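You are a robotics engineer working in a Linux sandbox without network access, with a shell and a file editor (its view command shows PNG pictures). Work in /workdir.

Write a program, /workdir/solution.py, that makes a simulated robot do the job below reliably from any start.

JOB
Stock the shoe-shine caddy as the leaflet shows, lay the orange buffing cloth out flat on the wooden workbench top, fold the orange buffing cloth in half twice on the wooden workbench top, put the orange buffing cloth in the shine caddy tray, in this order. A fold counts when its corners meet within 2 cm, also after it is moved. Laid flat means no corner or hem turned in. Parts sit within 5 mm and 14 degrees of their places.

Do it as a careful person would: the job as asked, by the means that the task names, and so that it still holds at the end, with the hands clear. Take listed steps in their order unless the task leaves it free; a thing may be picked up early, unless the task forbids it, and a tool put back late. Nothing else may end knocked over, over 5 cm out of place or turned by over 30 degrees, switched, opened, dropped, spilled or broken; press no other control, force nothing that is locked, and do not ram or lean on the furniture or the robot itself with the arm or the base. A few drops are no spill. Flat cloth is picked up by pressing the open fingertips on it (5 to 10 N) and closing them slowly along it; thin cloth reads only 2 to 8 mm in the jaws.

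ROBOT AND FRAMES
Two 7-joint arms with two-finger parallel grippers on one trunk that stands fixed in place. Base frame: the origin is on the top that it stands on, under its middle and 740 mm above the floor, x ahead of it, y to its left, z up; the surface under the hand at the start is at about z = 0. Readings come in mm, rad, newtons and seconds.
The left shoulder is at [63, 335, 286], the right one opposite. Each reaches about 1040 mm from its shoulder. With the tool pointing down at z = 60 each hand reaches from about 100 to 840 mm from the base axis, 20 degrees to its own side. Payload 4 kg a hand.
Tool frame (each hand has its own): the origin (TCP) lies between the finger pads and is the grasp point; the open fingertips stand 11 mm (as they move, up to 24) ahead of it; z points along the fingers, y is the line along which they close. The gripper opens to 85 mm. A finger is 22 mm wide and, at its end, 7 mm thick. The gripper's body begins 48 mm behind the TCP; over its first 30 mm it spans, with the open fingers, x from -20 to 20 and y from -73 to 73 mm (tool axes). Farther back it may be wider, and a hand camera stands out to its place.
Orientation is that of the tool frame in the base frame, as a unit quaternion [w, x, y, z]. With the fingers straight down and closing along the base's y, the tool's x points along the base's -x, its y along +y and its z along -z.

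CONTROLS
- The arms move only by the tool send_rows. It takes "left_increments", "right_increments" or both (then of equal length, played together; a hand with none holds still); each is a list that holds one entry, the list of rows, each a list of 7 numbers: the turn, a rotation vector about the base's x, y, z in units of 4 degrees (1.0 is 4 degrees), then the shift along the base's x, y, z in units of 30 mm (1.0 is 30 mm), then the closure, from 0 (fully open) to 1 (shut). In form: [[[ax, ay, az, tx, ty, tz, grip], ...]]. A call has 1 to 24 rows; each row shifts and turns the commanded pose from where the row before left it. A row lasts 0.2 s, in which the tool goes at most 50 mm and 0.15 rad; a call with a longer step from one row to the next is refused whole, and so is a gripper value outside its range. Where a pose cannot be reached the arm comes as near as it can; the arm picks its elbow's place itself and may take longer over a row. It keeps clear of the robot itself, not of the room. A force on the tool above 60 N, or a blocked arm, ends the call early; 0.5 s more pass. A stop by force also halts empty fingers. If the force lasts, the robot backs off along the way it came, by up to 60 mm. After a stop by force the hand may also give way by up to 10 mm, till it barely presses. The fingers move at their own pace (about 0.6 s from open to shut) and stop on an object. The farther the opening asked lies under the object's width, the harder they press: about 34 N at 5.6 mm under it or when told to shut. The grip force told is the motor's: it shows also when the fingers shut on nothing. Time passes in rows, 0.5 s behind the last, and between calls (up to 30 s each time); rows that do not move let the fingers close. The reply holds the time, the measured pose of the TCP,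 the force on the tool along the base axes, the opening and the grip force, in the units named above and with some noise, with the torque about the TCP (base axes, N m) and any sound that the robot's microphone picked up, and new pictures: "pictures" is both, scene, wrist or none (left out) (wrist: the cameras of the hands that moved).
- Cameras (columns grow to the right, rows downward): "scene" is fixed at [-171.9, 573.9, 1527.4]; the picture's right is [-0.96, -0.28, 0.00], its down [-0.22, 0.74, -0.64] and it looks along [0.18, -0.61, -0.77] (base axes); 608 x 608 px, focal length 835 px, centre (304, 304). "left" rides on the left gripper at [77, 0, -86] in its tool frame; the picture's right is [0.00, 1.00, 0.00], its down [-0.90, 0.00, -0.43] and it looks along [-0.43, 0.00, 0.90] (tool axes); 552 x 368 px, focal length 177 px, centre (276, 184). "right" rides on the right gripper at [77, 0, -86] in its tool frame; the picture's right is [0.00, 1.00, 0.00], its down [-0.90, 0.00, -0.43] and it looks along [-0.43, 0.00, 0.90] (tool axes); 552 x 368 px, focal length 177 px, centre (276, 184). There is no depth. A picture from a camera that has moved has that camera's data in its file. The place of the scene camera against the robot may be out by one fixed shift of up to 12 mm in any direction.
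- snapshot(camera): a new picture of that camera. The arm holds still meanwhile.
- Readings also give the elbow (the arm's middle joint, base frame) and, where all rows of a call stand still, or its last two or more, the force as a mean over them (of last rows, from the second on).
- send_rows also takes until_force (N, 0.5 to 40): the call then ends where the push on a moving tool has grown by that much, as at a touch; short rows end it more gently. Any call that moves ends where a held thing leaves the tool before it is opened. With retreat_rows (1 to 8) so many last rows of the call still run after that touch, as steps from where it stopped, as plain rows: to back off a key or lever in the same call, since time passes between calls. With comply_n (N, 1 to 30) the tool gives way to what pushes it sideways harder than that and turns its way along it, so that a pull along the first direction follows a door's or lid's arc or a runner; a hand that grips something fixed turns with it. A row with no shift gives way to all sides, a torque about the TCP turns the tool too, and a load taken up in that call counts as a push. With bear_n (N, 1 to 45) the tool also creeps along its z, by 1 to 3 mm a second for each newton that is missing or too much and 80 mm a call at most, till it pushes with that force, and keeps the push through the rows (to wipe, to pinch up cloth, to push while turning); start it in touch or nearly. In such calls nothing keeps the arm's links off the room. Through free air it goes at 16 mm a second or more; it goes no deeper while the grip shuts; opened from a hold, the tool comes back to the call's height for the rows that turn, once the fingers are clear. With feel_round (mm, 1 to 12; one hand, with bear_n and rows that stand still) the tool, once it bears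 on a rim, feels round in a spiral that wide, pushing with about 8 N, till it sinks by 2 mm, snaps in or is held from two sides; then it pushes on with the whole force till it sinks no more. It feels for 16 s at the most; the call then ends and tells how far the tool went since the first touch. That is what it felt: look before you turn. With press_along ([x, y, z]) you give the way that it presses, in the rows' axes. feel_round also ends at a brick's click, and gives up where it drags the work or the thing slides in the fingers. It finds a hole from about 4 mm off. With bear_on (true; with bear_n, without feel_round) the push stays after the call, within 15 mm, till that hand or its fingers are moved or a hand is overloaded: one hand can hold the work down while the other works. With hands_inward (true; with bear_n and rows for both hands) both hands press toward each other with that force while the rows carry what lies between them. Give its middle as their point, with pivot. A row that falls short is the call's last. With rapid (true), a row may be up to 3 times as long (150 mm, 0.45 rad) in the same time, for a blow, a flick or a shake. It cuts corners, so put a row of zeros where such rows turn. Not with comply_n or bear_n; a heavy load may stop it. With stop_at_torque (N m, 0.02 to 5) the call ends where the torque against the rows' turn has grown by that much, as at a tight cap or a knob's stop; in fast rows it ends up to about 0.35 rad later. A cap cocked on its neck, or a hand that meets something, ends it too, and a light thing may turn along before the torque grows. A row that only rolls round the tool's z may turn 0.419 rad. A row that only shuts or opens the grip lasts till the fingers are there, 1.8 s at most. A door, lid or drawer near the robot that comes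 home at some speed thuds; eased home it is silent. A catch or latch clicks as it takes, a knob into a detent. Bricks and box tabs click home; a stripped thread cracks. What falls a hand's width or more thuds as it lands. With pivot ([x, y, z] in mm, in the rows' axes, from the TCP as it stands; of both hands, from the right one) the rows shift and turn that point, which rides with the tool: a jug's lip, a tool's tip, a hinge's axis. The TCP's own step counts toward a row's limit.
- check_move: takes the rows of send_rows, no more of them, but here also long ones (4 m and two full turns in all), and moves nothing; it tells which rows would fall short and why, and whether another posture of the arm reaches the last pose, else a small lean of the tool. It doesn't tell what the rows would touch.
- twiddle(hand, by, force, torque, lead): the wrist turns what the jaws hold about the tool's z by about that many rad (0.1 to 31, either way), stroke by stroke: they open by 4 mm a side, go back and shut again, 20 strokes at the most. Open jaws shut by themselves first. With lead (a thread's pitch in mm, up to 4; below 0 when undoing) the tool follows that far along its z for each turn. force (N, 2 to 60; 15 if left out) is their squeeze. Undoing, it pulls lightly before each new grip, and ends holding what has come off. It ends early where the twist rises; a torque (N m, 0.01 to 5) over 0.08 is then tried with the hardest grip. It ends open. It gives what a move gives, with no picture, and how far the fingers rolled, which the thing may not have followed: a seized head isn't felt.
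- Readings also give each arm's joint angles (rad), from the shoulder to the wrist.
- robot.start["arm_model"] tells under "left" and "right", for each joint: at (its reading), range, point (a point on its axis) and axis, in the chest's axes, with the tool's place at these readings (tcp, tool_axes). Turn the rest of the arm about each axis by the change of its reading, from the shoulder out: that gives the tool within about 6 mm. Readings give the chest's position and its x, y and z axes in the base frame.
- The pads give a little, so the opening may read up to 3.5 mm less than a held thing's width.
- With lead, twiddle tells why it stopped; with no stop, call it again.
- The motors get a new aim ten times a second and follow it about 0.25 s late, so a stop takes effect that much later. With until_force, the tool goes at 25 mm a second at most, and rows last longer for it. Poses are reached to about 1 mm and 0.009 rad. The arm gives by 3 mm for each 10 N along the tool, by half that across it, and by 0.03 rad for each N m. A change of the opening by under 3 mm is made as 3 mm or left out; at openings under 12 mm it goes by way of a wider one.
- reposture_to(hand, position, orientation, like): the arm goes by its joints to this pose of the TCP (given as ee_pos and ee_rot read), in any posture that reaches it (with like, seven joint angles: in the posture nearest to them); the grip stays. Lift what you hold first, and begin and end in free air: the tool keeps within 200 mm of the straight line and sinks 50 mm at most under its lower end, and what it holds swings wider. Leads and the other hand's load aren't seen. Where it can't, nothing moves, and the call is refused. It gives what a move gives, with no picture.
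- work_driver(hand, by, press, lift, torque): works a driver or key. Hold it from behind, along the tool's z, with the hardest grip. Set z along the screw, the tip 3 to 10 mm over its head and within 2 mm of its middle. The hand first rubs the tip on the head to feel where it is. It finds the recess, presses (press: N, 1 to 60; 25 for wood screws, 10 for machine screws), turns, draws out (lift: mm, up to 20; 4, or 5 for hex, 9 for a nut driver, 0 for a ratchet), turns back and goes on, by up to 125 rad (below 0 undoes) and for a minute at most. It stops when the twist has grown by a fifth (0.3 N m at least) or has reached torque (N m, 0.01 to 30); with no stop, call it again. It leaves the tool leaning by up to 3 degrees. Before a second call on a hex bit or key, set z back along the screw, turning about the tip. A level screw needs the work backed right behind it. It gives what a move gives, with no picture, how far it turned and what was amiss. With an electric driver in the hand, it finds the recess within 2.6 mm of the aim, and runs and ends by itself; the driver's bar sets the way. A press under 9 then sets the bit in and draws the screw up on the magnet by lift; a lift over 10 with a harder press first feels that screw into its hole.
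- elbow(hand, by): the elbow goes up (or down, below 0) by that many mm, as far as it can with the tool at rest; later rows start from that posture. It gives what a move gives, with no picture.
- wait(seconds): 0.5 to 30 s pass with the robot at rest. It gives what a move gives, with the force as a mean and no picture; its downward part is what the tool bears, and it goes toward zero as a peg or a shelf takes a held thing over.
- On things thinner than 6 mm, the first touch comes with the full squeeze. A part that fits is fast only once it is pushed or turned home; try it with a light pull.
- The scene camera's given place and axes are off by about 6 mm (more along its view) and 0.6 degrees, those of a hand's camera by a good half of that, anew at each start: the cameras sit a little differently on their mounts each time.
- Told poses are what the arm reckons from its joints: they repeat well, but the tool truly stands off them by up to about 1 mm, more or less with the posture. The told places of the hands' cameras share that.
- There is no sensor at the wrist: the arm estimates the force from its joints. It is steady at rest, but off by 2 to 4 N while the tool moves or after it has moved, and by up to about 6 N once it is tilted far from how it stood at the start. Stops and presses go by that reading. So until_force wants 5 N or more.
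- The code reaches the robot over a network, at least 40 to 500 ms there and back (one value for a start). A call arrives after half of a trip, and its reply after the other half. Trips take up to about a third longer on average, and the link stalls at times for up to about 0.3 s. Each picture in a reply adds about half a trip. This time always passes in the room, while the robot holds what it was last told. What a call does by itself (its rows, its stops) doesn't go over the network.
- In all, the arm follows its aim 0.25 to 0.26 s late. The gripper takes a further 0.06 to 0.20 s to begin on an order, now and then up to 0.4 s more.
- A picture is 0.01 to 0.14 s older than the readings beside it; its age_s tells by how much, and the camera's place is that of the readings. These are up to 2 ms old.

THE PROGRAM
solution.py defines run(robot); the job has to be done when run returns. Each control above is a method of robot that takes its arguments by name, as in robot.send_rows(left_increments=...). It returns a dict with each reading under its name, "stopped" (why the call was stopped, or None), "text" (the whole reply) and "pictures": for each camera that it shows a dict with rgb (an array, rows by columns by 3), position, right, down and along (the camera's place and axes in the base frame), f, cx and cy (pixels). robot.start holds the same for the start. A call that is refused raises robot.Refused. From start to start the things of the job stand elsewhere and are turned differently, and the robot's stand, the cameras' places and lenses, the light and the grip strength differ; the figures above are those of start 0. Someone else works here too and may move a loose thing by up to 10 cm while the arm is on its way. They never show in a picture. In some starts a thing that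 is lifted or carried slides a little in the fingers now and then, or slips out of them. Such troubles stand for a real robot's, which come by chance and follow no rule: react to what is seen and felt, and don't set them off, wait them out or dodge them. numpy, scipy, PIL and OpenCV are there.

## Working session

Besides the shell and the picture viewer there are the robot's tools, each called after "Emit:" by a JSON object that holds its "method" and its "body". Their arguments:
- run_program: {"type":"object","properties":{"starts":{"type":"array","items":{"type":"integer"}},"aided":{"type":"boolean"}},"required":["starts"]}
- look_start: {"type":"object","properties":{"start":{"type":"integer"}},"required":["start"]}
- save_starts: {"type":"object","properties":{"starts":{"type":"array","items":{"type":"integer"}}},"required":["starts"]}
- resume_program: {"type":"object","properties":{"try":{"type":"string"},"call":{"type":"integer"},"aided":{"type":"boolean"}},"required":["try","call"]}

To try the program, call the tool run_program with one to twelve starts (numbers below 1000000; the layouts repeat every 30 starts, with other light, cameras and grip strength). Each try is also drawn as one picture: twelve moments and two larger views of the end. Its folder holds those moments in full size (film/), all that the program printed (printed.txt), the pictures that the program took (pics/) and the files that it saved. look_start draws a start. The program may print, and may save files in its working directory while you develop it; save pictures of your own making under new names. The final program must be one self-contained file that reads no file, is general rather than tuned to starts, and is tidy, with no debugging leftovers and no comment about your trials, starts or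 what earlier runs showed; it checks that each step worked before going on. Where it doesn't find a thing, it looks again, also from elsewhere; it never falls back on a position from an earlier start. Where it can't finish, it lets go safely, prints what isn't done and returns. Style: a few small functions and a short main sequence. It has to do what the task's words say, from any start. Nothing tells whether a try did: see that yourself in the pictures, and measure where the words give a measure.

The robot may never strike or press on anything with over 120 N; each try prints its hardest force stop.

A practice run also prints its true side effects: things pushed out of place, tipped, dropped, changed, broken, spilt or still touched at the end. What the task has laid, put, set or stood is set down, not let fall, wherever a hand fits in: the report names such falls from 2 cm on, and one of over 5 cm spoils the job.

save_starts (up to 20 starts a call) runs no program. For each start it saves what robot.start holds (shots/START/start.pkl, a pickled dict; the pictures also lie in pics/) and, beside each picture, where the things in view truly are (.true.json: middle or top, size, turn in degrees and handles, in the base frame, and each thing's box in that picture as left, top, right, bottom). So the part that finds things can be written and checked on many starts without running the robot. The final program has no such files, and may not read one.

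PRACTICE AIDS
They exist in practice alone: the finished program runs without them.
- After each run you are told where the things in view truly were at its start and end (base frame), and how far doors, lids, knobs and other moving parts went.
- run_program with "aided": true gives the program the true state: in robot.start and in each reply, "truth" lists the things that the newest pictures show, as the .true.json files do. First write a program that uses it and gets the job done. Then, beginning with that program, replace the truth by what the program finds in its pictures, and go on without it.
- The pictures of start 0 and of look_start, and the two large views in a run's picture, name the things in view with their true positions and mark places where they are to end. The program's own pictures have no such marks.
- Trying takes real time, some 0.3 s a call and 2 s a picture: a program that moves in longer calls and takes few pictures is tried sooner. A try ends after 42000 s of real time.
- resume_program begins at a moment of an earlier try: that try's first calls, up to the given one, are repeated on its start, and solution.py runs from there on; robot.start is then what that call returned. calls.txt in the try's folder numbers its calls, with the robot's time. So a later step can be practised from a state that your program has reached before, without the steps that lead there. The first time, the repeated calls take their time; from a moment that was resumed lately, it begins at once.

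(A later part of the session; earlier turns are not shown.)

```bash
cd /workdir; sed -n 1,400p dev/p5_cloth.py
```

```text
# ---------------------------------------------------------------- seeing the cloth

SHORT, LONG = 294.0, 315.0
CLOTH = (SHORT * LONG) ** 0.5
SHARP = 10.5  # a corner of which more than this is missing from the outline is turned in
RAISED = 14.0  # a corner that stands higher than this is curled
PATIENCE = 9000  # seconds after which no new try at the cloth is begun
FOUR_LAYERS = 3.6  # the shut fingers read more than this on four layers, and less on three


def cloth_outline(view, bench):
    """The largest orange patch on the bench or in the tray, as evenly spaced points that run anticlockwise round it."""
    image = ((view.tones - bench.wood) @ np.float32([1, 0.6, 0, 0])) * view.free
    for z in (3, 24):
        orange = cv2.GaussianBlur(view.at(image, PLAN.points + UP * (z - 3)), (0, 0), 0.6) * bench.top
        mask = largest_patch(ndimage.binary_opening(orange > 0.3, iterations=6))
        if mask.sum() * PLAN.cell ** 2 < 0.05 * CLOTH ** 2:
            return None
        if not in_caddy(bench.caddy, PLAN.points[mask].mean(0)):
            break
    mask = largest_patch(ndimage.binary_opening(orange > (0.42 + z / 150) * np.median(orange[mask]), iterations=2))
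    contour = max(cv2.findContours(mask.astype(np.uint8), cv2.RETR_EXTERNAL, cv2.CHAIN_APPROX_NONE)[0], key=len)
    ring = PLAN.place(ndimage.gaussian_filter1d(contour[:, 0].astype(float), 1.0, axis=0, mode='wrap'))
    run = np.r_[0, np.cumsum(np.linalg.norm(np.roll(ring, -1, 0) - ring, axis=1))]
    even = np.arange(0, run[-1], 2.0)
    ring = np.stack([np.interp(even, run[:-1], ring[:, k], period=run[-1]) for k in range(3)], 1)
    return ring if area_of(ring) > 0 else ring[::-1]


def area_of(ring):
    return np.cross(ring, np.roll(ring, -1, 0))[:, 2].sum() / 2


def tips_of(ring):
    """The outline's points that stick out: the index of each, its inward bearing and its odds of being a corner."""
    def opening(near, far):
        ahead, behind = np.roll(ring, -far, 0) - np.roll(ring, -near, 0), np.roll(ring, far, 0) - np.roll(ring, near, 0)
        return np.arctan2(np.cross(ahead, behind)[:, 2], dot(ahead, behind)) % (2 * np.pi), ahead

    sharp, (wide, ahead) = opening(0, 12)[0], opening(4, 16)
    odds = 2.5 - 1.6 * np.maximum(sharp, 1.6) + 0.3 * np.exp(-((wide - np.pi / 2) / 0.4) ** 2)
    picks = np.flatnonzero((sharp == ndimage.minimum_filter1d(sharp, 21, mode='wrap')) & (sharp < max(2.6, sharp.min() + 0.1)))
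    return [(k, bearing(ahead[k]) + wide[k] / 2, odds[k]) for k in picks]


def hem_odds(ring, first, last):
    """The log odds that two tips are the corners of one hem: best if they are sharp and a long straight edge joins them."""
    edge = min((np.roll(ring, -i, 0)[:(j - i) % len(ring) + 1] for i, j in permutations((first[0], last[0]))), key=len)
    length, bent = np.linalg.norm(edge[-1] - edge[0]), np.ptp(edge @ np.cross(UP, unit(edge[-1] - edge[0])))
    return first[2] + last[2] + min(length, 290) / 80 - max(length - LONG - 3, 0) / 10 - 0.9 * np.log(bent + 3) - 9 * (length < 160)


def side_of(ring, a, b, reach):
    """The straight line, as a point and a direction, that the outline follows from near a to near b."""
    way = unit(b - a)
    share, off = (ring - a) @ way / np.linalg.norm(b - a), (ring - a) @ np.cross(UP, way)
    near = ring[(abs(off) < reach) & (abs(share - 0.5) < 0.42)]
    if len(near) < 15:
        return a, way
    return near.mean(0), np.linalg.svd(near - near.mean(0), full_matrices=False)[2][0]


class Sheet:
    """The cloth's outline, with the four-sided figure that fits it and how far the two differ.

    If it was seen there before, its corners keep their order and their heights.
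    """

    def __init__(self, ring, before=None):
        corners = np.array([at_height(p, 3) for p in cv2.boxPoints(cv2.minAreaRect(ring[:, :2].astype(np.float32)))])
        corners = corners if area_of(corners) > 0 else corners[::-1]
        for reach in (30, 14, 8):
            sides = [side_of(ring, corners[k - 1], corners[k], reach) for k in range(4)]
            corners = np.array([p + d * np.cross(q - p, e)[2] / (np.cross(d, e)[2] + 1e-9)
                                for (p, d), (q, e) in zip(sides, sides[1:] + sides[:1])])
        if before:
            corners = np.roll(corners, -np.linalg.norm(corners - before.corners[0], axis=1).argmin(), 0)
        edges, self.heights = np.roll(corners, -1, 0) - corners, before.heights if before else np.zeros(4)
        self.ring, self.corners, self.middle = ring, corners, ring.mean(0)
        self.share, self.sides = area_of(ring) / CLOTH ** 2, np.linalg.norm(edges, axis=1)
        self.blunt = np.linalg.norm(ring - corners[:, None], axis=-1).min(1)
        off = abs(np.cross(unit(edges), ring[:, None] - corners)[..., 2])
        self.ragged = np.array([off[off.argmin(1) == k, k].max(initial=0) for k in range(4)])
        self.lacking = self.short_of([SHORT, LONG])
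        self.flaws = self.lacking + 2 * np.maximum(self.ragged - 7, 0)

    def short_of(self, size):
        return min((np.tile(pair, 2) - self.sides for pair in permutations(size)), key=np.linalg.norm)

    def fits(self, size, under, over, blunt, ragged):
        """Whether the outline is a rectangle of that size, within these limits."""
        lacking = self.short_of(size)
        return -over < lacking.min() and lacking.max() < under and self.blunt.max() < blunt and self.ragged.max() < ragged

    def is_whole(self, lacking, blunt, ragged):
        return self.fits([SHORT, LONG], lacking, 25, blunt, ragged)

    def is_spread(self):
        return self.share > 0.85 and self.is_whole(55, 38, 38)

    def is_flat(self):
        return self.is_whole(14, SHARP, 11)

    def inside(self, k, depth):
        """The point so far within a corner."""
        return self.corners[k] + depth * unit(unit(self.corners[[k - 1, k - 3]] - self.corners[k]).sum(0))

    def side(self, k):
        return self.corners[[k, (k + 1) % 4]]

    def axis(self, way, diagonal=False):
        """The back and the front end of the middle line or diagonal that reaches farthest that way."""
        ends = self.corners if diagonal else (self.corners + np.roll(self.corners, 1, 0)) / 2
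        return max(((ends[k - 2], ends[k]) for k in range(4)), key=lambda pair: (pair[1] - pair[0]) @ way)

    def misfit(self, middle, way, diagonal):
        """How far the cloth is from lying there with such an axis."""
        back, front = self.axis(way, diagonal)
        return np.linalg.norm((self.middle - middle)[:2]) + 100 * np.linalg.norm(unit(front - back) - way)

    def length(self, way):
        return np.linalg.norm(np.subtract(*self.axis(way)))


def look_down(hands, bench, point, height):
    """Takes a picture with the right hand's camera that high over the point."""
    left, right = hands
    turns = np.arange(-2, 3) * np.pi / 4
    rot = turn(LEANS)[:, None] @ pointing(bearing(right.shoulder - point) + turns)
    pos = at_height(point, height) - rot @ [162 - height / 4, 0, -86]
    merit = np.minimum(right.room(pos, rot, OPEN, bench.solids + [left.at_rest()]), 20) * 3
    best = np.unravel_index((merit - 100 * abs(rot[..., 2, 0]) - 20 * abs(rot[..., 2, 1]) - 4 * abs(turns)).argmax(), merit.shape)
    take_places(hands, {right: (pos[best], rot[best])})
    return right.look()


def find_cloth(hands, bench, guess, height=525):
    """Looks down on the cloth from over its middle."""
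    others = [bench.middle + bench.frame.axes @ [u, v, 0] for u, v in ((0, 0), (0, -200), (300, -200))]
    for _ in range(6):
        ring = cloth_outline(look_down(hands, bench, guess, height), bench)
        if ring is not None and np.linalg.norm((ring.mean(0) - guess)[:2]) < 70:
            return Sheet(ring)
        if ring is None and not others:
            break
        guess = others.pop(0) if ring is None else ring.mean(0)
    raise Unfinished('the cloth is not to be seen')


def measure_brink(hands, bench):
    """Gives the left hand a resting place well away from the brink, and measures the bench's edge there from close by."""
    left, brink = hands[0], bench.brink
    rests = [(at_height(left.shoulder + 320 * heading(angle), 430), pointing(angle + 2.17)) for angle in np.radians([-90, -60, -30])]
    left.rest = max(rests, key=lambda rest: 20 * min(left.room(*rest, OPEN, bench.solids), 10) + min(
        np.linalg.norm((rest[0] - place)[:2]) for place in (brink.origin, bench.middle)))
    view, edge = look_down(hands, bench, brink.world([-40, 0, 0]), 420), line([0, -80, 0], [0, 80, 0], 40)
    (by,), _ = fit_edges(lambda x: [view.drawn(placed(edge, brink.axes, brink.world([x[0], 0, 0])))], [0], [20], [view.edges], (9, 4, 2))
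    note('brink', bench.caddy.local(brink.world([by, 0, 0])), _)
    bench.brink = Frame(*brink.world([by, 0, 0])[:2], brink.yaw)


# ---------------------------------------------------------------- carrying the cloth

class Pinch:
    """A place to pinch: the point where the ridge comes to stand, its bearing and the opening to start from.

    Slant is the angle between the ridge and the cloth's trail when it is laid; leeway lists other turns that will do.
    With a sweep, one finger stays put and the other comes to it in that direction.
    """

    def __init__(self, point, ridge, gap, slant=np.pi / 2, leeway=(), sweep=0 * UP, level=0):
        self.point, self.ridge, self.gap = at_height(point, level + 1), ridge, gap
        self.slant, self.turns, self.sweep = slant, np.r_[0, leeway], sweep

    def moved(self, old, new):
        """The same pinch once the cloth has gone from one frame to another."""
        return Pinch(new.world(old.local(self.point)), self.ridge + new.yaw - old.yaw, self.gap, self.slant, self.turns[1:])


class Carry:
    """A way to move the cloth: each hand's poses, from over its pinch, through the pinch, along its track."""

    def __init__(self, merit, *holds):
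        self.merit, self.gap = merit, holds[0][1].gap
        self.poses = {hand: (pos, rot) for hand, _, pos, rot in holds}
        self.still = {hand: np.sign(rot[1, :, 1] @ pinch.sweep) for hand, pinch, _, rot in holds}
        self.lane, self.size, self.taut, self.pressed = None, None, False, False

    def at(self, k, up=0.0):
        return {hand: (pos[k] + UP * up, rot[k]) for hand, (pos, rot) in self.poses.items()}

    def rest(self, first):
        return [self.at(k) for k in range(first, len(next(iter(self.poses.values()))[0]))]

    def span(self, k):
        (a, _), (b, _) = self.poses.values()
        return np.linalg.norm(a[k] - b[k])

    def widen(self, by, first):
        (a, _), (b, _) = self.poses.values()
        step = unit((a - b)[first:] * [1, 1, 0]) * by / 2
        a[first:] += step
        b[first:] -= step


def pinch_poses(hand, pinch, solids):
    """The poses in which the fingertips can stand on the cloth: their yaws, places, axes and merits."""
    turns, halves, pitches = np.array(list(product(pinch.turns, (0, np.pi), np.linspace(-0.6, 0.6, 7)))).T
    yaws = pinch.ridge + turns + halves
    rot = pointing(yaws, pitches)
    pos = pinch.point - pinch.gap / 2 * pinch.sweep - tip_ahead(pinch.gap) * rot[..., 2] + times(11 * abs(np.sin(pitches)) + 1, UP)
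    room = np.min([hand.room(pos + UP * up, rot, pinch.gap, solids) for up in (0, 80)], axis=0)
    merit = np.minimum(room, 25) - 50 * abs(pitches) - 25 * abs(turns)
    return [values[room > 6] for values in (yaws, pos, rot, merit)]


def holds_for(hand, pinch, track, solids, other=None):
    """A hand's best ways to pinch and then to follow a track (points, and the cloth's turns and leans there).

    On a track with leans the hand moves as one with the cloth. On others it leans to gain room, also from the other
    hand, whose pinch and track are then given.
    """
    firm = len(track) > 2
    points, others = (np.r_[[at_height(job[0].point, HOVER)], job[1][0]] for job in ((pinch, track), other or (pinch, track)))
    yaws, pos, rot, merit = pinch_poses(hand, pinch, solids + [hand_over(other[0].point)] if other and not firm else solids)
    if not len(yaws):
        return pos, rot, merit
    wanted = pointing(yaws[:, None] + np.r_[0, track[1]])
    _, rots, room = hand.eased(points, wanted, solids + [hand_over(others[:, None, None])] if other else solids, tip_ahead(0), 20)
    if firm:
        rots[:, 1:] = wanted[:, 1:] = turn(track[2]) @ turn(times(track[1], UP)) @ rot[:, None]
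        room = hand.room(points - tip_ahead(0) * rots[..., 2], rots, 20, solids)
    leaning, room = arccos(dot(rots[..., 2], wanted[..., 2])), room.min(1)
    pos, rot = np.insert(points - tip_ahead(0) * rots[..., 2], 1, pos, axis=1), np.insert(rots, 1, rot, axis=1)
    swivel, twist = abs(np.diff(hand.posture(pos, rot)[1][..., [4, 6]], axis=1)).T
    merit = merit + np.minimum(room, 25) - 20 * (leaning.mean(1) + leaning[:, -1]) - 6 * firm * swivel.sum(0)
    merit = np.where((room > 5) & (twist.max(0) < np.pi), merit, -np.inf)
    best = [k for k in np.argsort(-merit) if merit[k] > -np.inf and (firm or merit[k] == merit[yaws == yaws[k]].max())]
    return pos[best], rot[best], merit[best]


def hand_over(point):
    return Solid(point + UP * 230, [60, 0, 170])


def carries_for(hands, pinches, tracks, solids):
    """The ways in which one hand for each pinch can take it along its track."""
    jobs, found, gap = list(zip(pinches, tracks)), [], pinches[0].gap
    if len(jobs) == 1:
        return [Carry(merit, (hand, pinches[0], pos, rot)) for hand in hands for pos, rot, merit in zip(
            *holds_for(hand, *jobs[0], solids + [other.at_rest() for other in hands if other is not hand]))]
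    for first, second in (hands, hands[::-1]):
        if unit(first.shoulder - second.shoulder) @ unit(tracks[0][0][-1] - tracks[1][0][-1]) < -0.3:
            continue
        a = holds_for(first, *jobs[0], solids, jobs[1])
        b = holds_for(second, *jobs[1], solids, jobs[0]) if len(a[2]) else a
        if len(b[2]):
            room = apart(first.balls(a[0][:, None], a[1][:, None], gap), second.balls(b[0], b[1], gap)).min(-1)
            merit = a[2][:, None] + b[2] + 0.6 * np.minimum(room, 70)
            i, j = np.unravel_index(np.where(room > 15, merit, -np.inf).argmax(), merit.shape)
            if room[i, j] > 15:
                found.append(Carry(merit[i, j], (first, pinches[0], a[0][i], a[1][i]), (second, pinches[1], b[0][j], b[1][j])))
    return found


def touches_for(hands, pinches, solids):
    return carries_for(hands, pinches, [(pinch.point[None] + 60 * UP, [0]) for pinch in pinches], solids)


def lanes_on(bench, ahead, turns, shifts=(0, -50, 50)):
    """Places to lay cloth, as (merit, frame): it is drawn in along the frame's x and its held edge ends at the origin."""
    return [(-abs(by) / 5, Frame(*(bench.middle + ahead * heading(yaw) + by * bench.frame.axes[:, 1])[:2], yaw))
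            for yaw in bench.frame.yaw + np.radians(turns) for by in shifts]


def trailing(hang, drop, roll=0.0):
    """The way that lays hanging cloth out flat, as rows of place along the lane, height and roll of the hands.

    The hem touches down at a glancing angle. Rolling the fingers back keeps the lower layers from landing short.
    """
    return np.array([[-hang - 90, hang + 14, roll], [-0.95 * hang - 15, 0.92 * hang - 6, roll], [-0.5 * hang - 15, 0.45 * hang, roll],
                     [-25, 28, roll], [0, drop, roll]])


def tracks_to(lane, pinches, laying):
    """How the pinches, the left one first, lift the cloth and lay it in the lane; and how far it swings."""
    leans = times(np.r_[0, 0, laying[0, 2] / 2, laying[:, 2]], lane.axes[:, 1])
    laying, left, right = lane.world(laying[:, [0, 2, 1]] * [1, 0, 1]), pinches[0].point, pinches[-1].point
    middle, over, high = at_height((left + right) / 2, 0), at_height(laying[0], 0), UP * (laying[0, 2] + 10)
    centres = np.r_[[middle + 40 * UP, middle + high, (middle + over) / 2 + high], laying]
    shares, tracks = np.interp(np.arange(len(centres)), [1, 3], [0, 1]), []
    swung = wrapped(lane.yaw + np.pi / 2 - bearing(left - right)) if len(pinches) == 2 else 0
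    for side, pinch in zip((1, -1), pinches):
        turned = swung + wrapped(lane.yaw + np.pi + side * pinch.slant - pinch.ridge - swung)
        across = np.linalg.norm(left - right) * heading(lane.yaw + np.pi / 2 + (shares - 1) * swung)
        tracks.append((centres + side * across / 2, shares * turned, leans)[:2 + leans.any()])
    return tracks, swung


def carries_to(lanes, hands, pinches, laying, bench):
    """The ways to lay the cloth in these lanes. Of two pinches, the first ends on the left."""
    found = []
    for merit, lane in lanes if all(bench.brink.local(pinch.point)[0] < -30 for pinch in pinches) else []:
        tracks, swung = tracks_to(lane, pinches, laying)
        for carry in carries_for(hands, pinches, tracks, bench.solids) if abs(swung) < (1.2 if laying[0, 2] else 2.2) else []:
            carry.merit, carry.lane = carry.merit + merit - 8 * abs(tracks[0][1][-1]), lane
            found.append(carry)
    return found


def get_ready(hands, carries):
    """Takes the hands over the pinches of the best carry that the arms can follow, and returns it."""
    for carry in sorted(carries, key=lambda carry: -carry.merit)[:8]:
        if take_places(hands, carry.at(0)) and can_move(*carry.rest(1)):
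            return carry
    return None


def holds_cloth(hand):
    return hand.opening == 0 and 0.6 < hand.gap < 25


def press_on(carry, force=8):
    """Sets the fingertips on the cloth. Returns whether they got there."""
    for hand in carry.poses:
        hand.opening = carry.gap
    return move(carry.at(1, up=80), carry.at(1, up=25), carry.at(1, up=10), carry.at(1, up=4)) and grip(list(carry.poses), carry.gap, rows=4, bear_n=force)


def stroke(carry, opening, force, roll=0 * UP, onward=0 * UP, outward=0):
    """Opens or shuts fingers that press on the cloth.

    Meanwhile a hand may roll about the fingertip that stays put, or two hands may go onward and away from each other.
    """
    paths, gaps, middle = {}, {}, np.mean([hand.pos for hand in carry.poses], axis=0)
    for hand, still in carry.still.items():
        shares = np.linspace(0, 1, int(abs(opening - hand.opening) / 6) + 2)[1:]
        gaps[hand] = hand.opening + shares * (opening - hand.opening)
        aside = times(shares, still * (hand.opening - opening) / 2 * hand.rot[:, 1] + onward + outward * unit(at_height(hand.pos - middle, 0)))
        ahead = times(np.maximum(tip_ahead(hand.opening) - tip_ahead(gaps[hand]), 0), hand.rot[:, 2])
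        pivot = hand.pos + hand.rot @ [0, -still * hand.opening / 2, tip_ahead(hand.opening)]
        paths[hand] = [(pivot + by @ (pos - pivot), by @ hand.rot) for pos, by in zip(hand.pos + aside + ahead, turn(times(shares, roll)))]
    return send(paths, gaps, bear_n=force)


def lift_off(hands):
    """Lifts fingertips that have stroked the cloth apart. They come back a little, since stretched cloth clings to them."""
    shift(hands, 7 * UP, step=4)
    middle, opening, shares = np.mean([hand.pos for hand in hands], axis=0), hands[0].opening, np.linspace(0.2, 1, 5)
    gaps = np.maximum(opening - 22 * shares, min(opening, 34))
    send({hand: [(hand.pos + UP * (5 * share + tip_ahead(gap) - tip_ahead(opening)) + 14 * share * (not opening) * unit(middle - hand.pos),
                  hand.rot) for share, gap in zip(shares, gaps)] for hand in hands}, {hand: gaps for hand in hands})
    shift(hands, 24 * UP, step=8)


def pinch_up(carry):
    """Presses the open fingertips on the cloth, shuts them and lifts a little. Returns whether each hand has a fold of it.

    At the two ends of a hem the hands close in meanwhile, or they would draw the cloth from under each other.
    """
    inward = 17 * (carry.taut and carry.span(1) > 228)
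    if press_on(carry):
        stroke(carry, 0, 8, outward=-inward)
        shift(carry.poses, UP * 15, step=10)
    if carry.taut:
        carry.widen(-2 * inward, 2)
        carry.widen(min(230 - carry.span(5), 0), 3)
    note('carry', carry)
    return all(holds_cloth(hand) and hand.gap > 1.4 for hand in carry.poses)


def tauten(carry):
    """Draws the hands apart till the cloth between them is straight, and widens the rest of the carry to match."""
    a, b = carry.poses
    way, before, slack = unit((a.pos - b.pos) * [1, 1, 0]), a.force - b.force, 300 - carry.span(5)
    move({a: (a.pos + way * slack / 2, a.rot), b: (b.pos - way * slack / 2, b.rot)}, step=2.5, until_force=7)
    pull = max(0.0, (before - a.force + b.force) @ way / 2)
    carry.widen((a.pos - b.pos) @ way - carry.span(5) - 0.6 * pull, 5)


def stroke_open(carry):
    """Presses the pinches down and opens them outward, which smooths their ridges. Returns whether that was done."""
    hands, (onward, outward) = list(carry.poses), (20, 17) if carry.taut else (0, 0)
    return (move(carry.at(-1, up=-6)) and grip(hands, 0, rows=4, bear_n=6)
            and stroke(carry, carry.gap + 8, 6, onward=onward * carry.lane.axes[:, 0], outward=outward))


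def lay_down(carry):
    """Pinches the cloth, lifts it, lets it come to rest, lays it and lets go. Returns whether it stayed in hand."""
    hands = list(carry.poses)
    done = pinch_up(carry) and move(*carry.rest(2)[:4], step=28)
    for hand in hands * done:
        hand.raise_elbow()
    if done and carry.taut:
        tauten(carry)
    done = done and move(*[carry.at(5)] * 6)
    note('hang', carry)
    done = done and move(*carry.rest(6), step=16)
```

```bash
cd /workdir; sed -n 400,800p dev/p5_cloth.py; cat dev/p6_main.py
```

```text
    done = done and move(*carry.rest(6), step=16)
    if not done and any(holds_cloth(hand) and hand.pos[2] > 70 for hand in hands):
        move(*carry.rest(2)[-2:], step=24)
    note('laid', carry)
    if done and carry.pressed and stroke_open(carry):
        lift_off(hands)
    else:
        grip(hands, 36, 3)
        shift(hands, UP * 36, step=12)
    note('open', carry)
    return done


# ---------------------------------------------------------------- spreading, folding and putting away

def corner_pinches(sheet, pair, flip, deeper):
    """Pinches on two tips of the outline, first the one that is to end on the left."""
    a, b = (Pinch(sheet.ring[k] + (28 + deeper) * heading(inward), inward, 48 + 1.5 * deeper, np.pi / 4 + flip * np.pi / 2, (-0.5, 0.5))
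            for k, inward, _ in pair)
    return (b, a) if (np.cross(a.point - b.point, heading(a.ridge) + heading(b.ridge))[2] > 0) == flip else (a, b)


def spreads(hands, bench, sheet, held, deeper, keep=False, flip=False):
    """The ways to hang the cloth up by two likely corners and lay it out, perhaps flipped.

    Corners that are turned in are left to hang, since a pinch would crease them for good; so are those last held, unless
    they are to be kept. If the best two are out of reach, places are preferred that bring them within it.
    """
    def worth(pair):
        again, sound = (sum(is_near(sheet.ring[tip[0]], points) for tip in pair) for points in (held, sheet.corners[sheet.blunt < SHARP]))
        return 100 * (hem_odds(sheet.ring, *pair) + sound * (sheet.share > 0.85) + (0.15 if keep else -0.3) * again ** 2)

    found, wanted = [], None
    path = np.array([[-400, 303, 0], [-170, 208, 0], [-75, 110, 0], [-20, 30, 0], [0, 22 if flip else 14, 0.0]])
    for pair in sorted(combinations(tips_of(sheet.ring), 2), key=worth, reverse=True)[:4]:
        if worth(pair) < -170 or found and worth(pair) + 150 < max(carry.merit for carry in found):
            break
        (left, right), lanes = corner_pinches(sheet, pair, flip, deeper), lanes_on(bench, 160, (90, -90), (0, -25, 25, -50, 50))
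        if wanted and not flip:
            now = Frame(*(left.point + right.point)[:2] / 2, bearing(left.point - right.point) - np.pi / 2)
            slanted = [(merit, lane) for merit, lane in lanes_on(bench, 160, (60, -60, 120, -120), (0, -50))
                       if clearance(lane.world([[45, -165, 5], [45, 165, 5]]), 0, bench.solids) > 0]
            lanes += [(merit + 60, lane) for merit, lane in lanes + slanted
                      if touches_for(hands, [pinch.moved(now, lane) for pinch in wanted], bench.solids)]
        for carry in carries_to(lanes, hands, [left, right], path, bench):
            carry.merit, carry.taut, carry.pressed = carry.merit + worth(pair), True, not flip
            found.append(carry)
        wanted = wanted or not found and (left, right)
    return found


def drags(hands, bench, sheet, held, top_only):
    """The ways to lift a heap by a likely corner, best the one that trailed farthest, and to trail it out.

    A narrow pinch well within the edges takes only the top one of several layers.
    """
    def worth(tip):
        return 100 * tip[2] + min((np.linalg.norm(sheet.ring[tip[0]] - point) for point in held), default=0) / 2

    (depth, gap), found = (42, 36) if top_only else (29, 48), []
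    path = np.array([[-380, 390, 0], [-330, 350, 0], [-200, 200, 0], [-30, 30, 0], [0, 14, 0]])
    for tip in sorted(tips_of(sheet.ring), key=worth, reverse=True)[:4]:
        point = sheet.ring[tip[0]] + depth * heading(tip[1])
        pinch = Pinch(point, tip[1], gap, 0, (-0.8, 0.8), level=18 * in_caddy(bench.caddy, point))
        for carry in carries_to(lanes_on(bench, 160, (90, -90)), hands, [pinch], path, bench):
            carry.merit, carry.pressed = carry.merit + worth(tip), True
            found.append(carry)
    return found


def wipe(hands, bench, start, end, buckle):
    """Pins the cloth with one fingertip and wipes it out flat with the other, which glides just over it.

    That fingertip then buckles the cloth by drawing it back so far, and lays it out again.
    """
    gap, out = np.linalg.norm(end - start), unit(end - start)
    carry = get_ready(hands, touches_for(hands, [Pinch(start, bearing(out) + np.pi / 2, gap, sweep=-out)], bench.solids))
    if carry:
        (hand, (pos, rot)), = carry.poses.items()
        carry.gap, roll = 14, 0.11 * np.cross(out, UP)
        pin = pos[1] - out * gap / 2 + tip_ahead(gap) * rot[1, :, 2]
        rot[1] = turn(roll) @ rot[1]
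        pos[1] = pin + out * carry.gap / 2 - tip_ahead(carry.gap) * rot[1, :, 2]
        note('wipe', end, -out, hand, 0)
        if press_on(carry, 6) and stroke(carry, gap, 6, -roll / 2):
            stroke(carry, gap, 6, -roll / 2)
            grip([hand], gap, rows=3, bear_n=8)
            note('wipe', end, -out, hand, 1)
            stroke(carry, gap - buckle, 8)
            note('wipe', end, -out, hand, 1)
            stroke(carry, gap + 2, 6)
        lift_off([hand])
        note('wipe', end, -out, hand, 2)
    rise(hands, bench.solids)


def unroll(hands, bench, sheet, k):
    """Draws the cloth back over a corner that is turned under, so that the bench brushes it out."""
    depth = 2 * sheet.blunt[k] + 16
    wipe(hands, bench, sheet.inside(k, depth + 76), sheet.inside(k, depth), min(depth, 56))


def uncurl(hands, bench, sheet, k):
    """Wipes out a corner that stands up, and bends it the other way so that it does not spring back."""
    depth = np.clip(sheet.blunt[k] + 44, 54, 90)
    wipe(hands, bench, sheet.inside(k, depth), sheet.inside(k, 9), 11 + depth / 5)


def tip_height(hands, bench, sheet, k):
    """How high a corner stands, told by how much farther out it seems to lie when it is seen from low down.

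    A broad end is no corner, but cloth that has rolled over it.
    """
    frame = Frame(*sheet.corners[k, :2], bearing(sheet.corners[k] - sheet.middle))
    view = look_from(hands[1], frame.world([-90, 0, 70]), frame.yaw, bench.solids + [hands[0].at_rest()], pitch=0.45)
    strip = frame.world([[(x, y, 3) for y in range(-25, 26)] for x in range(-70, 70)])
    red, yellow, light, _ = cv2.split(view.at((view.tones - bench.wood) * view.free[..., None], strip))
    orange = red - 0.3 * yellow
    widths = largest_patch((orange > 0.4 * np.median(orange[:20])) & (light > np.median(light[:20]) - 0.55)).sum(1)
    last, (x, y, _), eye = np.flatnonzero(widths).max(initial=0), frame.local(sheet.ring).T, frame.local(view.eye)
    seeming, true = last - 70, (x - np.maximum(abs(y) - 25, 0)).max()
    height = eye[2] * (seeming - true) / (seeming - eye[0])
    note('tip', sheet.corners[k], view, height, widths[last - 12])
    return height if widths[last - 12] < 12 + height else 0


def tug(hands, bench, a, b):
    """Presses the shut fingertips on the two ends of a hem and strokes outward, which draws its pleats out."""
    along = unit(b - a)
    for inset in (18, 55, 95):
        spots = [Pinch(corner + inset * np.cross(UP, along) + 24 * way, bearing(way), 0, leeway=np.array([1, -1, 2]) * np.pi / 4)
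                 for corner, way in ((a, along), (b, -along))]
        carry = get_ready(hands, touches_for(hands, spots, bench.solids))
        if carry:
            break
    if carry and press_on(carry, 6):
        move({hand: (hand.pos - 16 * heading(spot.ridge), hand.rot) for hand, spot in zip(carry.poses, spots)}, step=3, bear_n=5)
        lift_off(hands)
    rise(hands, bench.solids)


def is_near(point, others):
    return any(np.linalg.norm(point - other) < 75 for other in others)


def look_again(hands, bench, sheet):
    return Sheet(find_cloth(hands, bench, sheet.middle).ring, sheet)


def tend_corners(hands, bench, sheet, suspects):
    """Looks at these corners from low down, uncurls those that stand up and unrolls those that are turned under."""
    tucked = sheet.blunt > SHARP
    for limit in (RAISED - 4, RAISED - 2, RAISED, RAISED, np.inf):
        sheet.heights[suspects] = [tip_height(hands, bench, sheet, k) for k in suspects]
        rise(hands, bench.solids)
        suspects, tucked = [k for k in suspects if sheet.heights[k] > limit or tucked[k]], [False] * 4
        for k in suspects:
            (uncurl if sheet.heights[k] > limit else unroll)(hands, bench, sheet, k)
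        sheet = look_again(hands, bench, sheet) if suspects else sheet
        note('tend', sheet, suspects, limit)
        if not suspects or not sheet.is_spread():
            break
    return sheet


def tug_hems(hands, bench, sheet):
    """Tugs the hems that are short or ragged, the worst first, for as long as that helps."""
    stubborn = []
    for _ in range(6):
        sides = [k for k in np.argsort(-sheet.flaws) if sheet.flaws[k] > 8 and not is_near(sheet.side(k).mean(0), stubborn)]
        if not sides or len(stubborn) + sheet.is_flat() > 1 or not sheet.is_whole(60, 15, 26):
            break
        tug(hands, bench, *sheet.side(sides[0]))
        before, sheet = sheet, look_again(hands, bench, sheet)
        note('flat', sheet, 't')
        if before.flaws.sum() - sheet.flaws.sum() < max(4, before.flaws[sides[0]] / 4):
            stubborn.append(before.side(sides[0]).mean(0))
    return sheet


def smooth(hands, bench, sheet):
    """Sees to the corners and the hems of a cloth that lies nearly flat; once more if little is left to do."""
    sheet = tug_hems(hands, bench, tend_corners(hands, bench, sheet, np.arange(4)))
    if sheet.is_whole(22, 18, 16) and not sheet.is_flat():
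        sheet = tug_hems(hands, bench, tend_corners(hands, bench, sheet, np.flatnonzero(sheet.blunt > SHARP)))
    return sheet


def stalled(shares):
    """Whether spreading has ceased to open the cloth."""
    return any(len(shares) > n and max(shares[-n:]) < min(shares[-n - 1] + 0.06, limit) for n, limit in ((3, 0.62), (5, 0.8), (8, 0.85)))


def flatten(hands, bench, sheet):
    """Spreads and smooths the cloth till its outline is that of the whole square.

    A heap, or cloth that stays doubled, is drawn out first. A corner or hem that stays turned under is flipped to the top.
    """
    held, shares, heaps, misses, slips = [], [], 0, 0, 0
    while hands[1].time < PATIENCE:
        shares, heaps, deeper = shares + [sheet.share], (heaps + 1) * (sheet.share < 0.28), 7 * (slips % 3)
        carry = not heaps and not stalled(shares) and get_ready(hands, (
            misses > 1 and spreads(hands, bench, sheet, held, deeper, keep=True, flip=True)
            or spreads(hands, bench, sheet, held, deeper, keep=misses % 2)))
        if not carry:
            carry, shares = get_ready(hands, drags(hands, bench, sheet, held, top_only=heaps % 5 > 2 or stalled(shares))), []
        require(carry, 'no edge of the cloth is within reach')
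        done = lay_down(carry)
        held = [pos for pos, _ in carry.at(-1 if done else 1).values()]
        rise(hands, bench.solids)
        sheet = find_cloth(hands, bench, carry.lane.world([-CLOTH / 2, 0, 0]) if done else sheet.middle)
        note('flat', sheet, ('Fs'[carry.pressed] if carry.taut else 'dD'[carry.gap == 36]) + 'x' * (not done))
        if done and sheet.is_spread():
            sheet = smooth(hands, bench, sheet)
            if sheet.is_flat() and sheet.heights.max() < RAISED:
                return sheet
        misses, slips = (misses + done) * (carry.pressed and sheet.share > 0.83 and not sheet.is_flat()), (slips + 1) * (not done)
    raise Unfinished('the cloth does not lie flat')


def fold_once(hands, bench, sheet):
    """Lifts the cloth by the ends of a middle line and lays it down doubled. Returns the strip and the way its hems face.

    The half with the flatter corners goes underneath, since those end on the outside of the packet.
    """
    lanes = [(merit - 40 * abs(lane.axes[:, 0] @ bench.brink.axes[:, 0]), lane) for merit, lane in lanes_on(bench, 75, range(0, 360, 30), (0, -60, -110))]
    carries = []
    for k, roll in product(range(4), (0.4, 0.2, 0)):
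        ends = sheet.side(k).mean(0), sheet.side(k - 2).mean(0)
        pinches = [Pinch(end + 14 * unit(other - end), bearing(other - end), 40) for end, other in permutations(ends)]
        for carry in carries_to(lanes, hands, pinches, trailing((sheet.sides[k] - 40) / 2 + 6, 12, roll), bench):
            carry.merit += 200 * roll - 4 * sheet.heights[[k, k - 1]].max(initial=5)
            carry.size = (SHORT / 2, LONG) if sheet.sides[[k, k - 2]].mean() < sheet.sides.mean() else (LONG / 2, SHORT)
            carries.append(carry)
    carry = get_ready(hands, carries)
    require(carry and lay_down(carry), 'the cloth did not stay in hand for its first fold')
    rise(hands, bench.solids)
    strip = find_cloth(hands, bench, carry.lane.world([-65, 0, 0]))
    note('f1', strip, carry.lane)
    require(strip.fits(carry.size, 15, 9, 12, 11), 'the corners of the first fold do not meet')
    return strip, -carry.lane.axes[:, 0]


# ---------------------------------------------------------------- at the bench's edge

# Rows of the fingertips' place and the hand's roll.
TAKING = [(110, 0, 230, 0.55), (90, 0, 100, 1.0), (60, 0, 4, 1.4), (-18, 0, 4, 1.4)]
FOLDING = [(0, 0, 14, 1.15), (-10, 0, 30, 0.8), (-45, 0, 66, 0.2), (-68, 0, 84, -0.05), (-96, 0, 84, -0.3), (-124, 0, 54, -0.65),
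           (-150, 0, 29, -0.8)]
LIFTING = [(0, 0, 14, 1.15), (-8, 0, 50, 0.9), (-55, 0, 160, 0.4), (-110, 0, 330, 0)]
STOWING = [(-290, -50, 365, 0.3), (-255, -48, 275, 0.4), (-200, -30, 210, 0.55), (-110, -8, 125, 0.75), (-30, 0, 62, 0.85),
           (0, 0, 47, 0.85)]


def slides(hands, bench, middle, out, stations):
    """The ways to press on the middle of folded cloth and slide it through stations, each a place by the brink and a turn."""
    pinch = Pinch(middle, bearing(out) + np.pi / 2, 70, level=4)
    stations = [(*bench.brink.local(middle)[:2], 0)] + stations
    x, y, turns = np.concatenate([np.linspace(a, b, 4)[1:] for a, b in zip(stations, stations[1:])]).T
    points = bench.brink.world(np.c_[x, y, 0 * x + pinch.point[2]])
    return carries_for(hands, [pinch], [(points, turns, 0 * points)], bench.solids)


def slide(carry):
    (hand, (pos, rot)), = carry.poses.items()
    if press_on(carry, 7):
        for place, axes in zip(pos[2:], rot[2:]):
            move({hand: (at_height(place, hand.pos[2]), axes)}, step=14, angle=0.06, bear_n=6)
    shift([hand], 30 * UP, step=10)
    return rot[-1] @ rot[1].T


def bring_to_brink(hands, bench, sheet, out, overhang, diagonal=False):
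    """Turns and slides folded cloth till the side or corner that points that way overhangs the bench's edge.

    Returns the frame in which to grip it, the cloth's length behind the grip and its length in the grip.
    """
    brink, length = bench.brink, 0
    for _ in range(7):
        back, front = sheet.axis(out, diagonal)
        out, length = unit(front - back), np.linalg.norm(front - back) if brink.local(front)[0] < 0 or not length else length
        angle, (x, y, _) = wrapped(brink.yaw - bearing(out)), brink.local(back + length * out)
        if abs(angle) < 0.1 and abs(x - overhang) < 5 and abs(y) < 8:
            return Frame(*(back + (length + 4 - x) * out)[:2], bearing(out)), length + 4 - x, x - 4
        middle = back + length / 2 * out
        halt = max(brink.local(middle)[0], -200 - length / 2)
        ways = [[(halt, 0, angle), (overhang - length / 2, 0, angle)]] if abs(angle) < 0.4 else []
        ways += [[(min(halt, limit), 0, share * angle)] for share in (1, 0.5) for limit in (-180, -260, -340)]
        carry = next(filter(None, (get_ready(hands, slides(hands, bench, middle, out, way)) for way in ways)), None)
        require(carry, 'the folded cloth is out of reach')
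        turned = slide(carry) @ out
        rise(hands, bench.solids)
        (pos, _), = carry.at(-1).values()
        sheet = find_cloth(hands, bench, pos, 180 + length)
        out = turned if sheet.misfit(pos, turned, diagonal) < sheet.misfit(middle, out, diagonal) + 25 else out
        note('slid', sheet, brink)
    raise Unfinished('the folded cloth does not slide to the edge of the bench')


def rolled(frame, rows, facing, pitch=0.0):
    """The poses for rows of the fingertips' place in the frame and of the roll that points them back along its x."""
    rows = np.array(rows, float)
    rots = turn(times(rows[:, 3], frame.axes[:, 1])) @ pointing(frame.yaw + facing * np.pi / 2, pitch)
    return list(zip(frame.world(rows[:, :3]) - tip_ahead(0) * rots[..., 2], rots))


def ease_of(hand, poses, solids):
    """The room that a way leaves, less a toll if the wrist comes near its stop or has to go right round."""
    pos, rot = poses_along(hand, poses)
    twist = hand.posture(pos, rot)[1][:, 6]
    return min(hand.room(pos, rot, 10, solids).min(), 15) - 30 * max(*abs(twist), 2.4) - 100 * (np.ptp(twist) > 4.5)


def follow(hand, poses, **options):
    return move(*({hand: pose} for pose in poses), **options)


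def shut_upward(hand):
    """Shuts the fingers so that the lower tip rises straight up, behind any cloth that droops over it."""
    gaps, lower = np.linspace(OPEN, 0, 15)[1:], -np.sign(hand.rot[2, 1]) * hand.rot[:, 1]
    tips = times(tip_ahead(gaps) - tip_ahead(OPEN), hand.rot[:, 2]) + times((gaps - OPEN) / 2, lower)
    return send({hand: [(hand.pos - at_height(tip, 0), hand.rot) for tip in tips]}, {hand: gaps})


def take_by_faces(hand, ways, solids):
    """Grips the cloth that overhangs the bench, on the easiest of these ways that the arm can follow, and goes that way."""
    hand.opening = OPEN
    for way in sorted(ways, key=lambda way: -ease_of(hand, way, solids))[:5]:
        if swing(hand, *way[0]) and can_move(*({hand: pose} for pose in way[1:])):
            held = follow(hand, way[1:len(TAKING) - 1], step=20) and follow(hand, way[len(TAKING) - 1:len(TAKING)], step=20)
            held = held and shut_upward(hand) and holds_cloth(hand)
            note('at', 'grip', CTX['bench'].brink)
            return held and follow(hand, way[len(TAKING):], step=20, angle=0.06) and holds_cloth(hand)
    return False


def slip_out(hand, solids):
    grip([hand], 16, 3)
    shift([hand], -45 * hand.rot[:, 2], step=8)
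    rise([hand], solids)


def fold_again(hands, bench, strip, hems):
    """Takes one end of the strip at the bench's edge and lays it on the other. Returns the packet and the way its loose corners face."""
    right, hem_side = hands[1], np.sign(hems @ bench.brink.axes[:, 1] + 0.01)
    frame, behind, depth = bring_to_brink(hands, bench, strip, hem_side * np.cross(hems, UP), 25)
    rows = np.add(TAKING + FOLDING + [(depth - behind - 3, 0, 15, -0.8)], [0, 12 * hem_side, 0, 0])
    pitches = np.where(rows[:, 2] > 80, 0.03, 0.015)  # the wrist has to lean clear of its own shoulder
    ways = [rolled(frame, rows, facing, size * side * pitches) for size, side, facing in product(range(1, 12), (1, -1), (1, -1))]
    require(take_by_faces(right, ways, bench.solids), 'the second fold did not come off')
    note('at', 'f2', bench.brink)
    slip_out(right, bench.solids)
    packet = find_cloth(hands, bench, frame.world([75 - behind, 0, 0]), 400)
    note('f2', packet, bench.brink)
    miss = 2 * packet.length(frame.axes[:, 0]) - strip.length(np.cross(hems, UP))
    require(-16 < miss < 12 and packet.fits([SHORT / 2, LONG / 2], 18, 10, 12, 11), 'the corners of the second fold do not meet')
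    return packet, frame.axes @ [-1, hem_side, 0]


def stow(hands, bench, packet, tips):
    """Takes the four loose corners together at the bench's edge, and trails the packet into the tray along a diagonal."""
    look_for_caddy(hands[1], bench)
    right, tray = hands[1], bench.caddy.world(TRAY)
    frame, behind, depth = bring_to_brink(hands, bench, packet, tips, 32, diagonal=True)
    lanes = [Frame(*(tray + (behind - depth) / 2 * heading(yaw))[:2], yaw) for yaw in bench.caddy.yaw + np.radians([135, 45, -135, -45])]
    down = max((rolled(lane, STOWING, facing) for lane in lanes for facing in (1, -1)), key=lambda way: ease_of(right, way, bench.solids))
    require(take_by_faces(right, [rolled(frame, TAKING + LIFTING, facing) for facing in (1, -1)], bench.solids)
            and right.gap > FOUR_LAYERS, 'the four corners did not come up together')
    halfway = right.shoulder + 300 * heading(np.mean([bearing(pos - right.shoulder) for pos in (right.pos, down[0][0])]))
    require(swing(right, at_height(halfway, 370), right.way((right.pos, right.rot), down[0], [0.5])[0][1]) and swing(right, *down[0])
            and follow(right, [down[1]] * 8, step=20) and right.gap > FOUR_LAYERS, 'the folded cloth did not get to the tray')
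    note('at', 'hang', lanes[0])
    follow(right, down[2:], step=16)
    note('at', 'laid', lanes[0])
    slip_out(right, bench.solids)
    packet = find_cloth(hands, bench, tray, 400)
    note('f3', packet, lanes[0])
    inside = abs(bench.caddy.local(packet.ring) - TRAY)[:, :2].max() < 108
    require(inside and packet.fits([SHORT / 2, LONG / 2], 22, 11, 14, 12), 'the cloth does not lie neatly in the tray')


# ---------------------------------------------------------------- the job

def let_go(hands, bench):
    """Sets down cloth that is still in hand, and lifts the hands clear."""
    for hand in hands:
        if holds_cloth(hand) and hand.pos[2] > 120:
            down = pointing(bearing(hand.shoulder - bench.middle))
            travel(hand, hand.eased(at_height(bench.middle, 50), down, bench.solids)[:2], bench.solids, high=True)
        if hand.opening < 16:
            slip_out(hand, bench.solids)
    rise(hands, bench.solids)


def put_cloth_away(hands, bench):
    """Lays the cloth flat, folds it twice and stows it; after a step that fails, it begins again."""
    measure_brink(hands, bench)
    for _ in range(8):
        try:
            sheet = flatten(hands, bench, find_cloth(hands, bench, bench.middle + 220 * bench.brink.axes[:, 0]))
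            strip, hems = fold_once(hands, bench, sheet)
            packet, tips = fold_again(hands, bench, strip, hems)
            return stow(hands, bench, packet, tips)
        except (Unfinished, hands[1].robot.Refused) as trouble:
            let_go(hands, bench)
            require(hands[1].time < PATIENCE, f'{trouble}, and it is not folded and in the tray')
            print(f'Beginning again, since {trouble}.')
    raise Unfinished('the cloth is not folded and in the tray')


def run(robot):
    hands = [Hand(robot, side) for side in ('left', 'right')]
    try:
        bench = survey(hands)
        stock_caddy(hands[1], bench)
        place = bench.leaflet
        try:
            slide_leaflet(hands, bench, Frame(*bench.frame.world([170, 345, 0])[:2], bench.frame.yaw), 50)
            put_cloth_away(hands, bench)
        finally:
            slide_leaflet(hands, bench, place, 20)
        print('The caddy is stocked, and the folded cloth lies in its tray.')
    except (Unfinished, robot.Refused) as trouble:
        print(f'Not done: {trouble}.')
```

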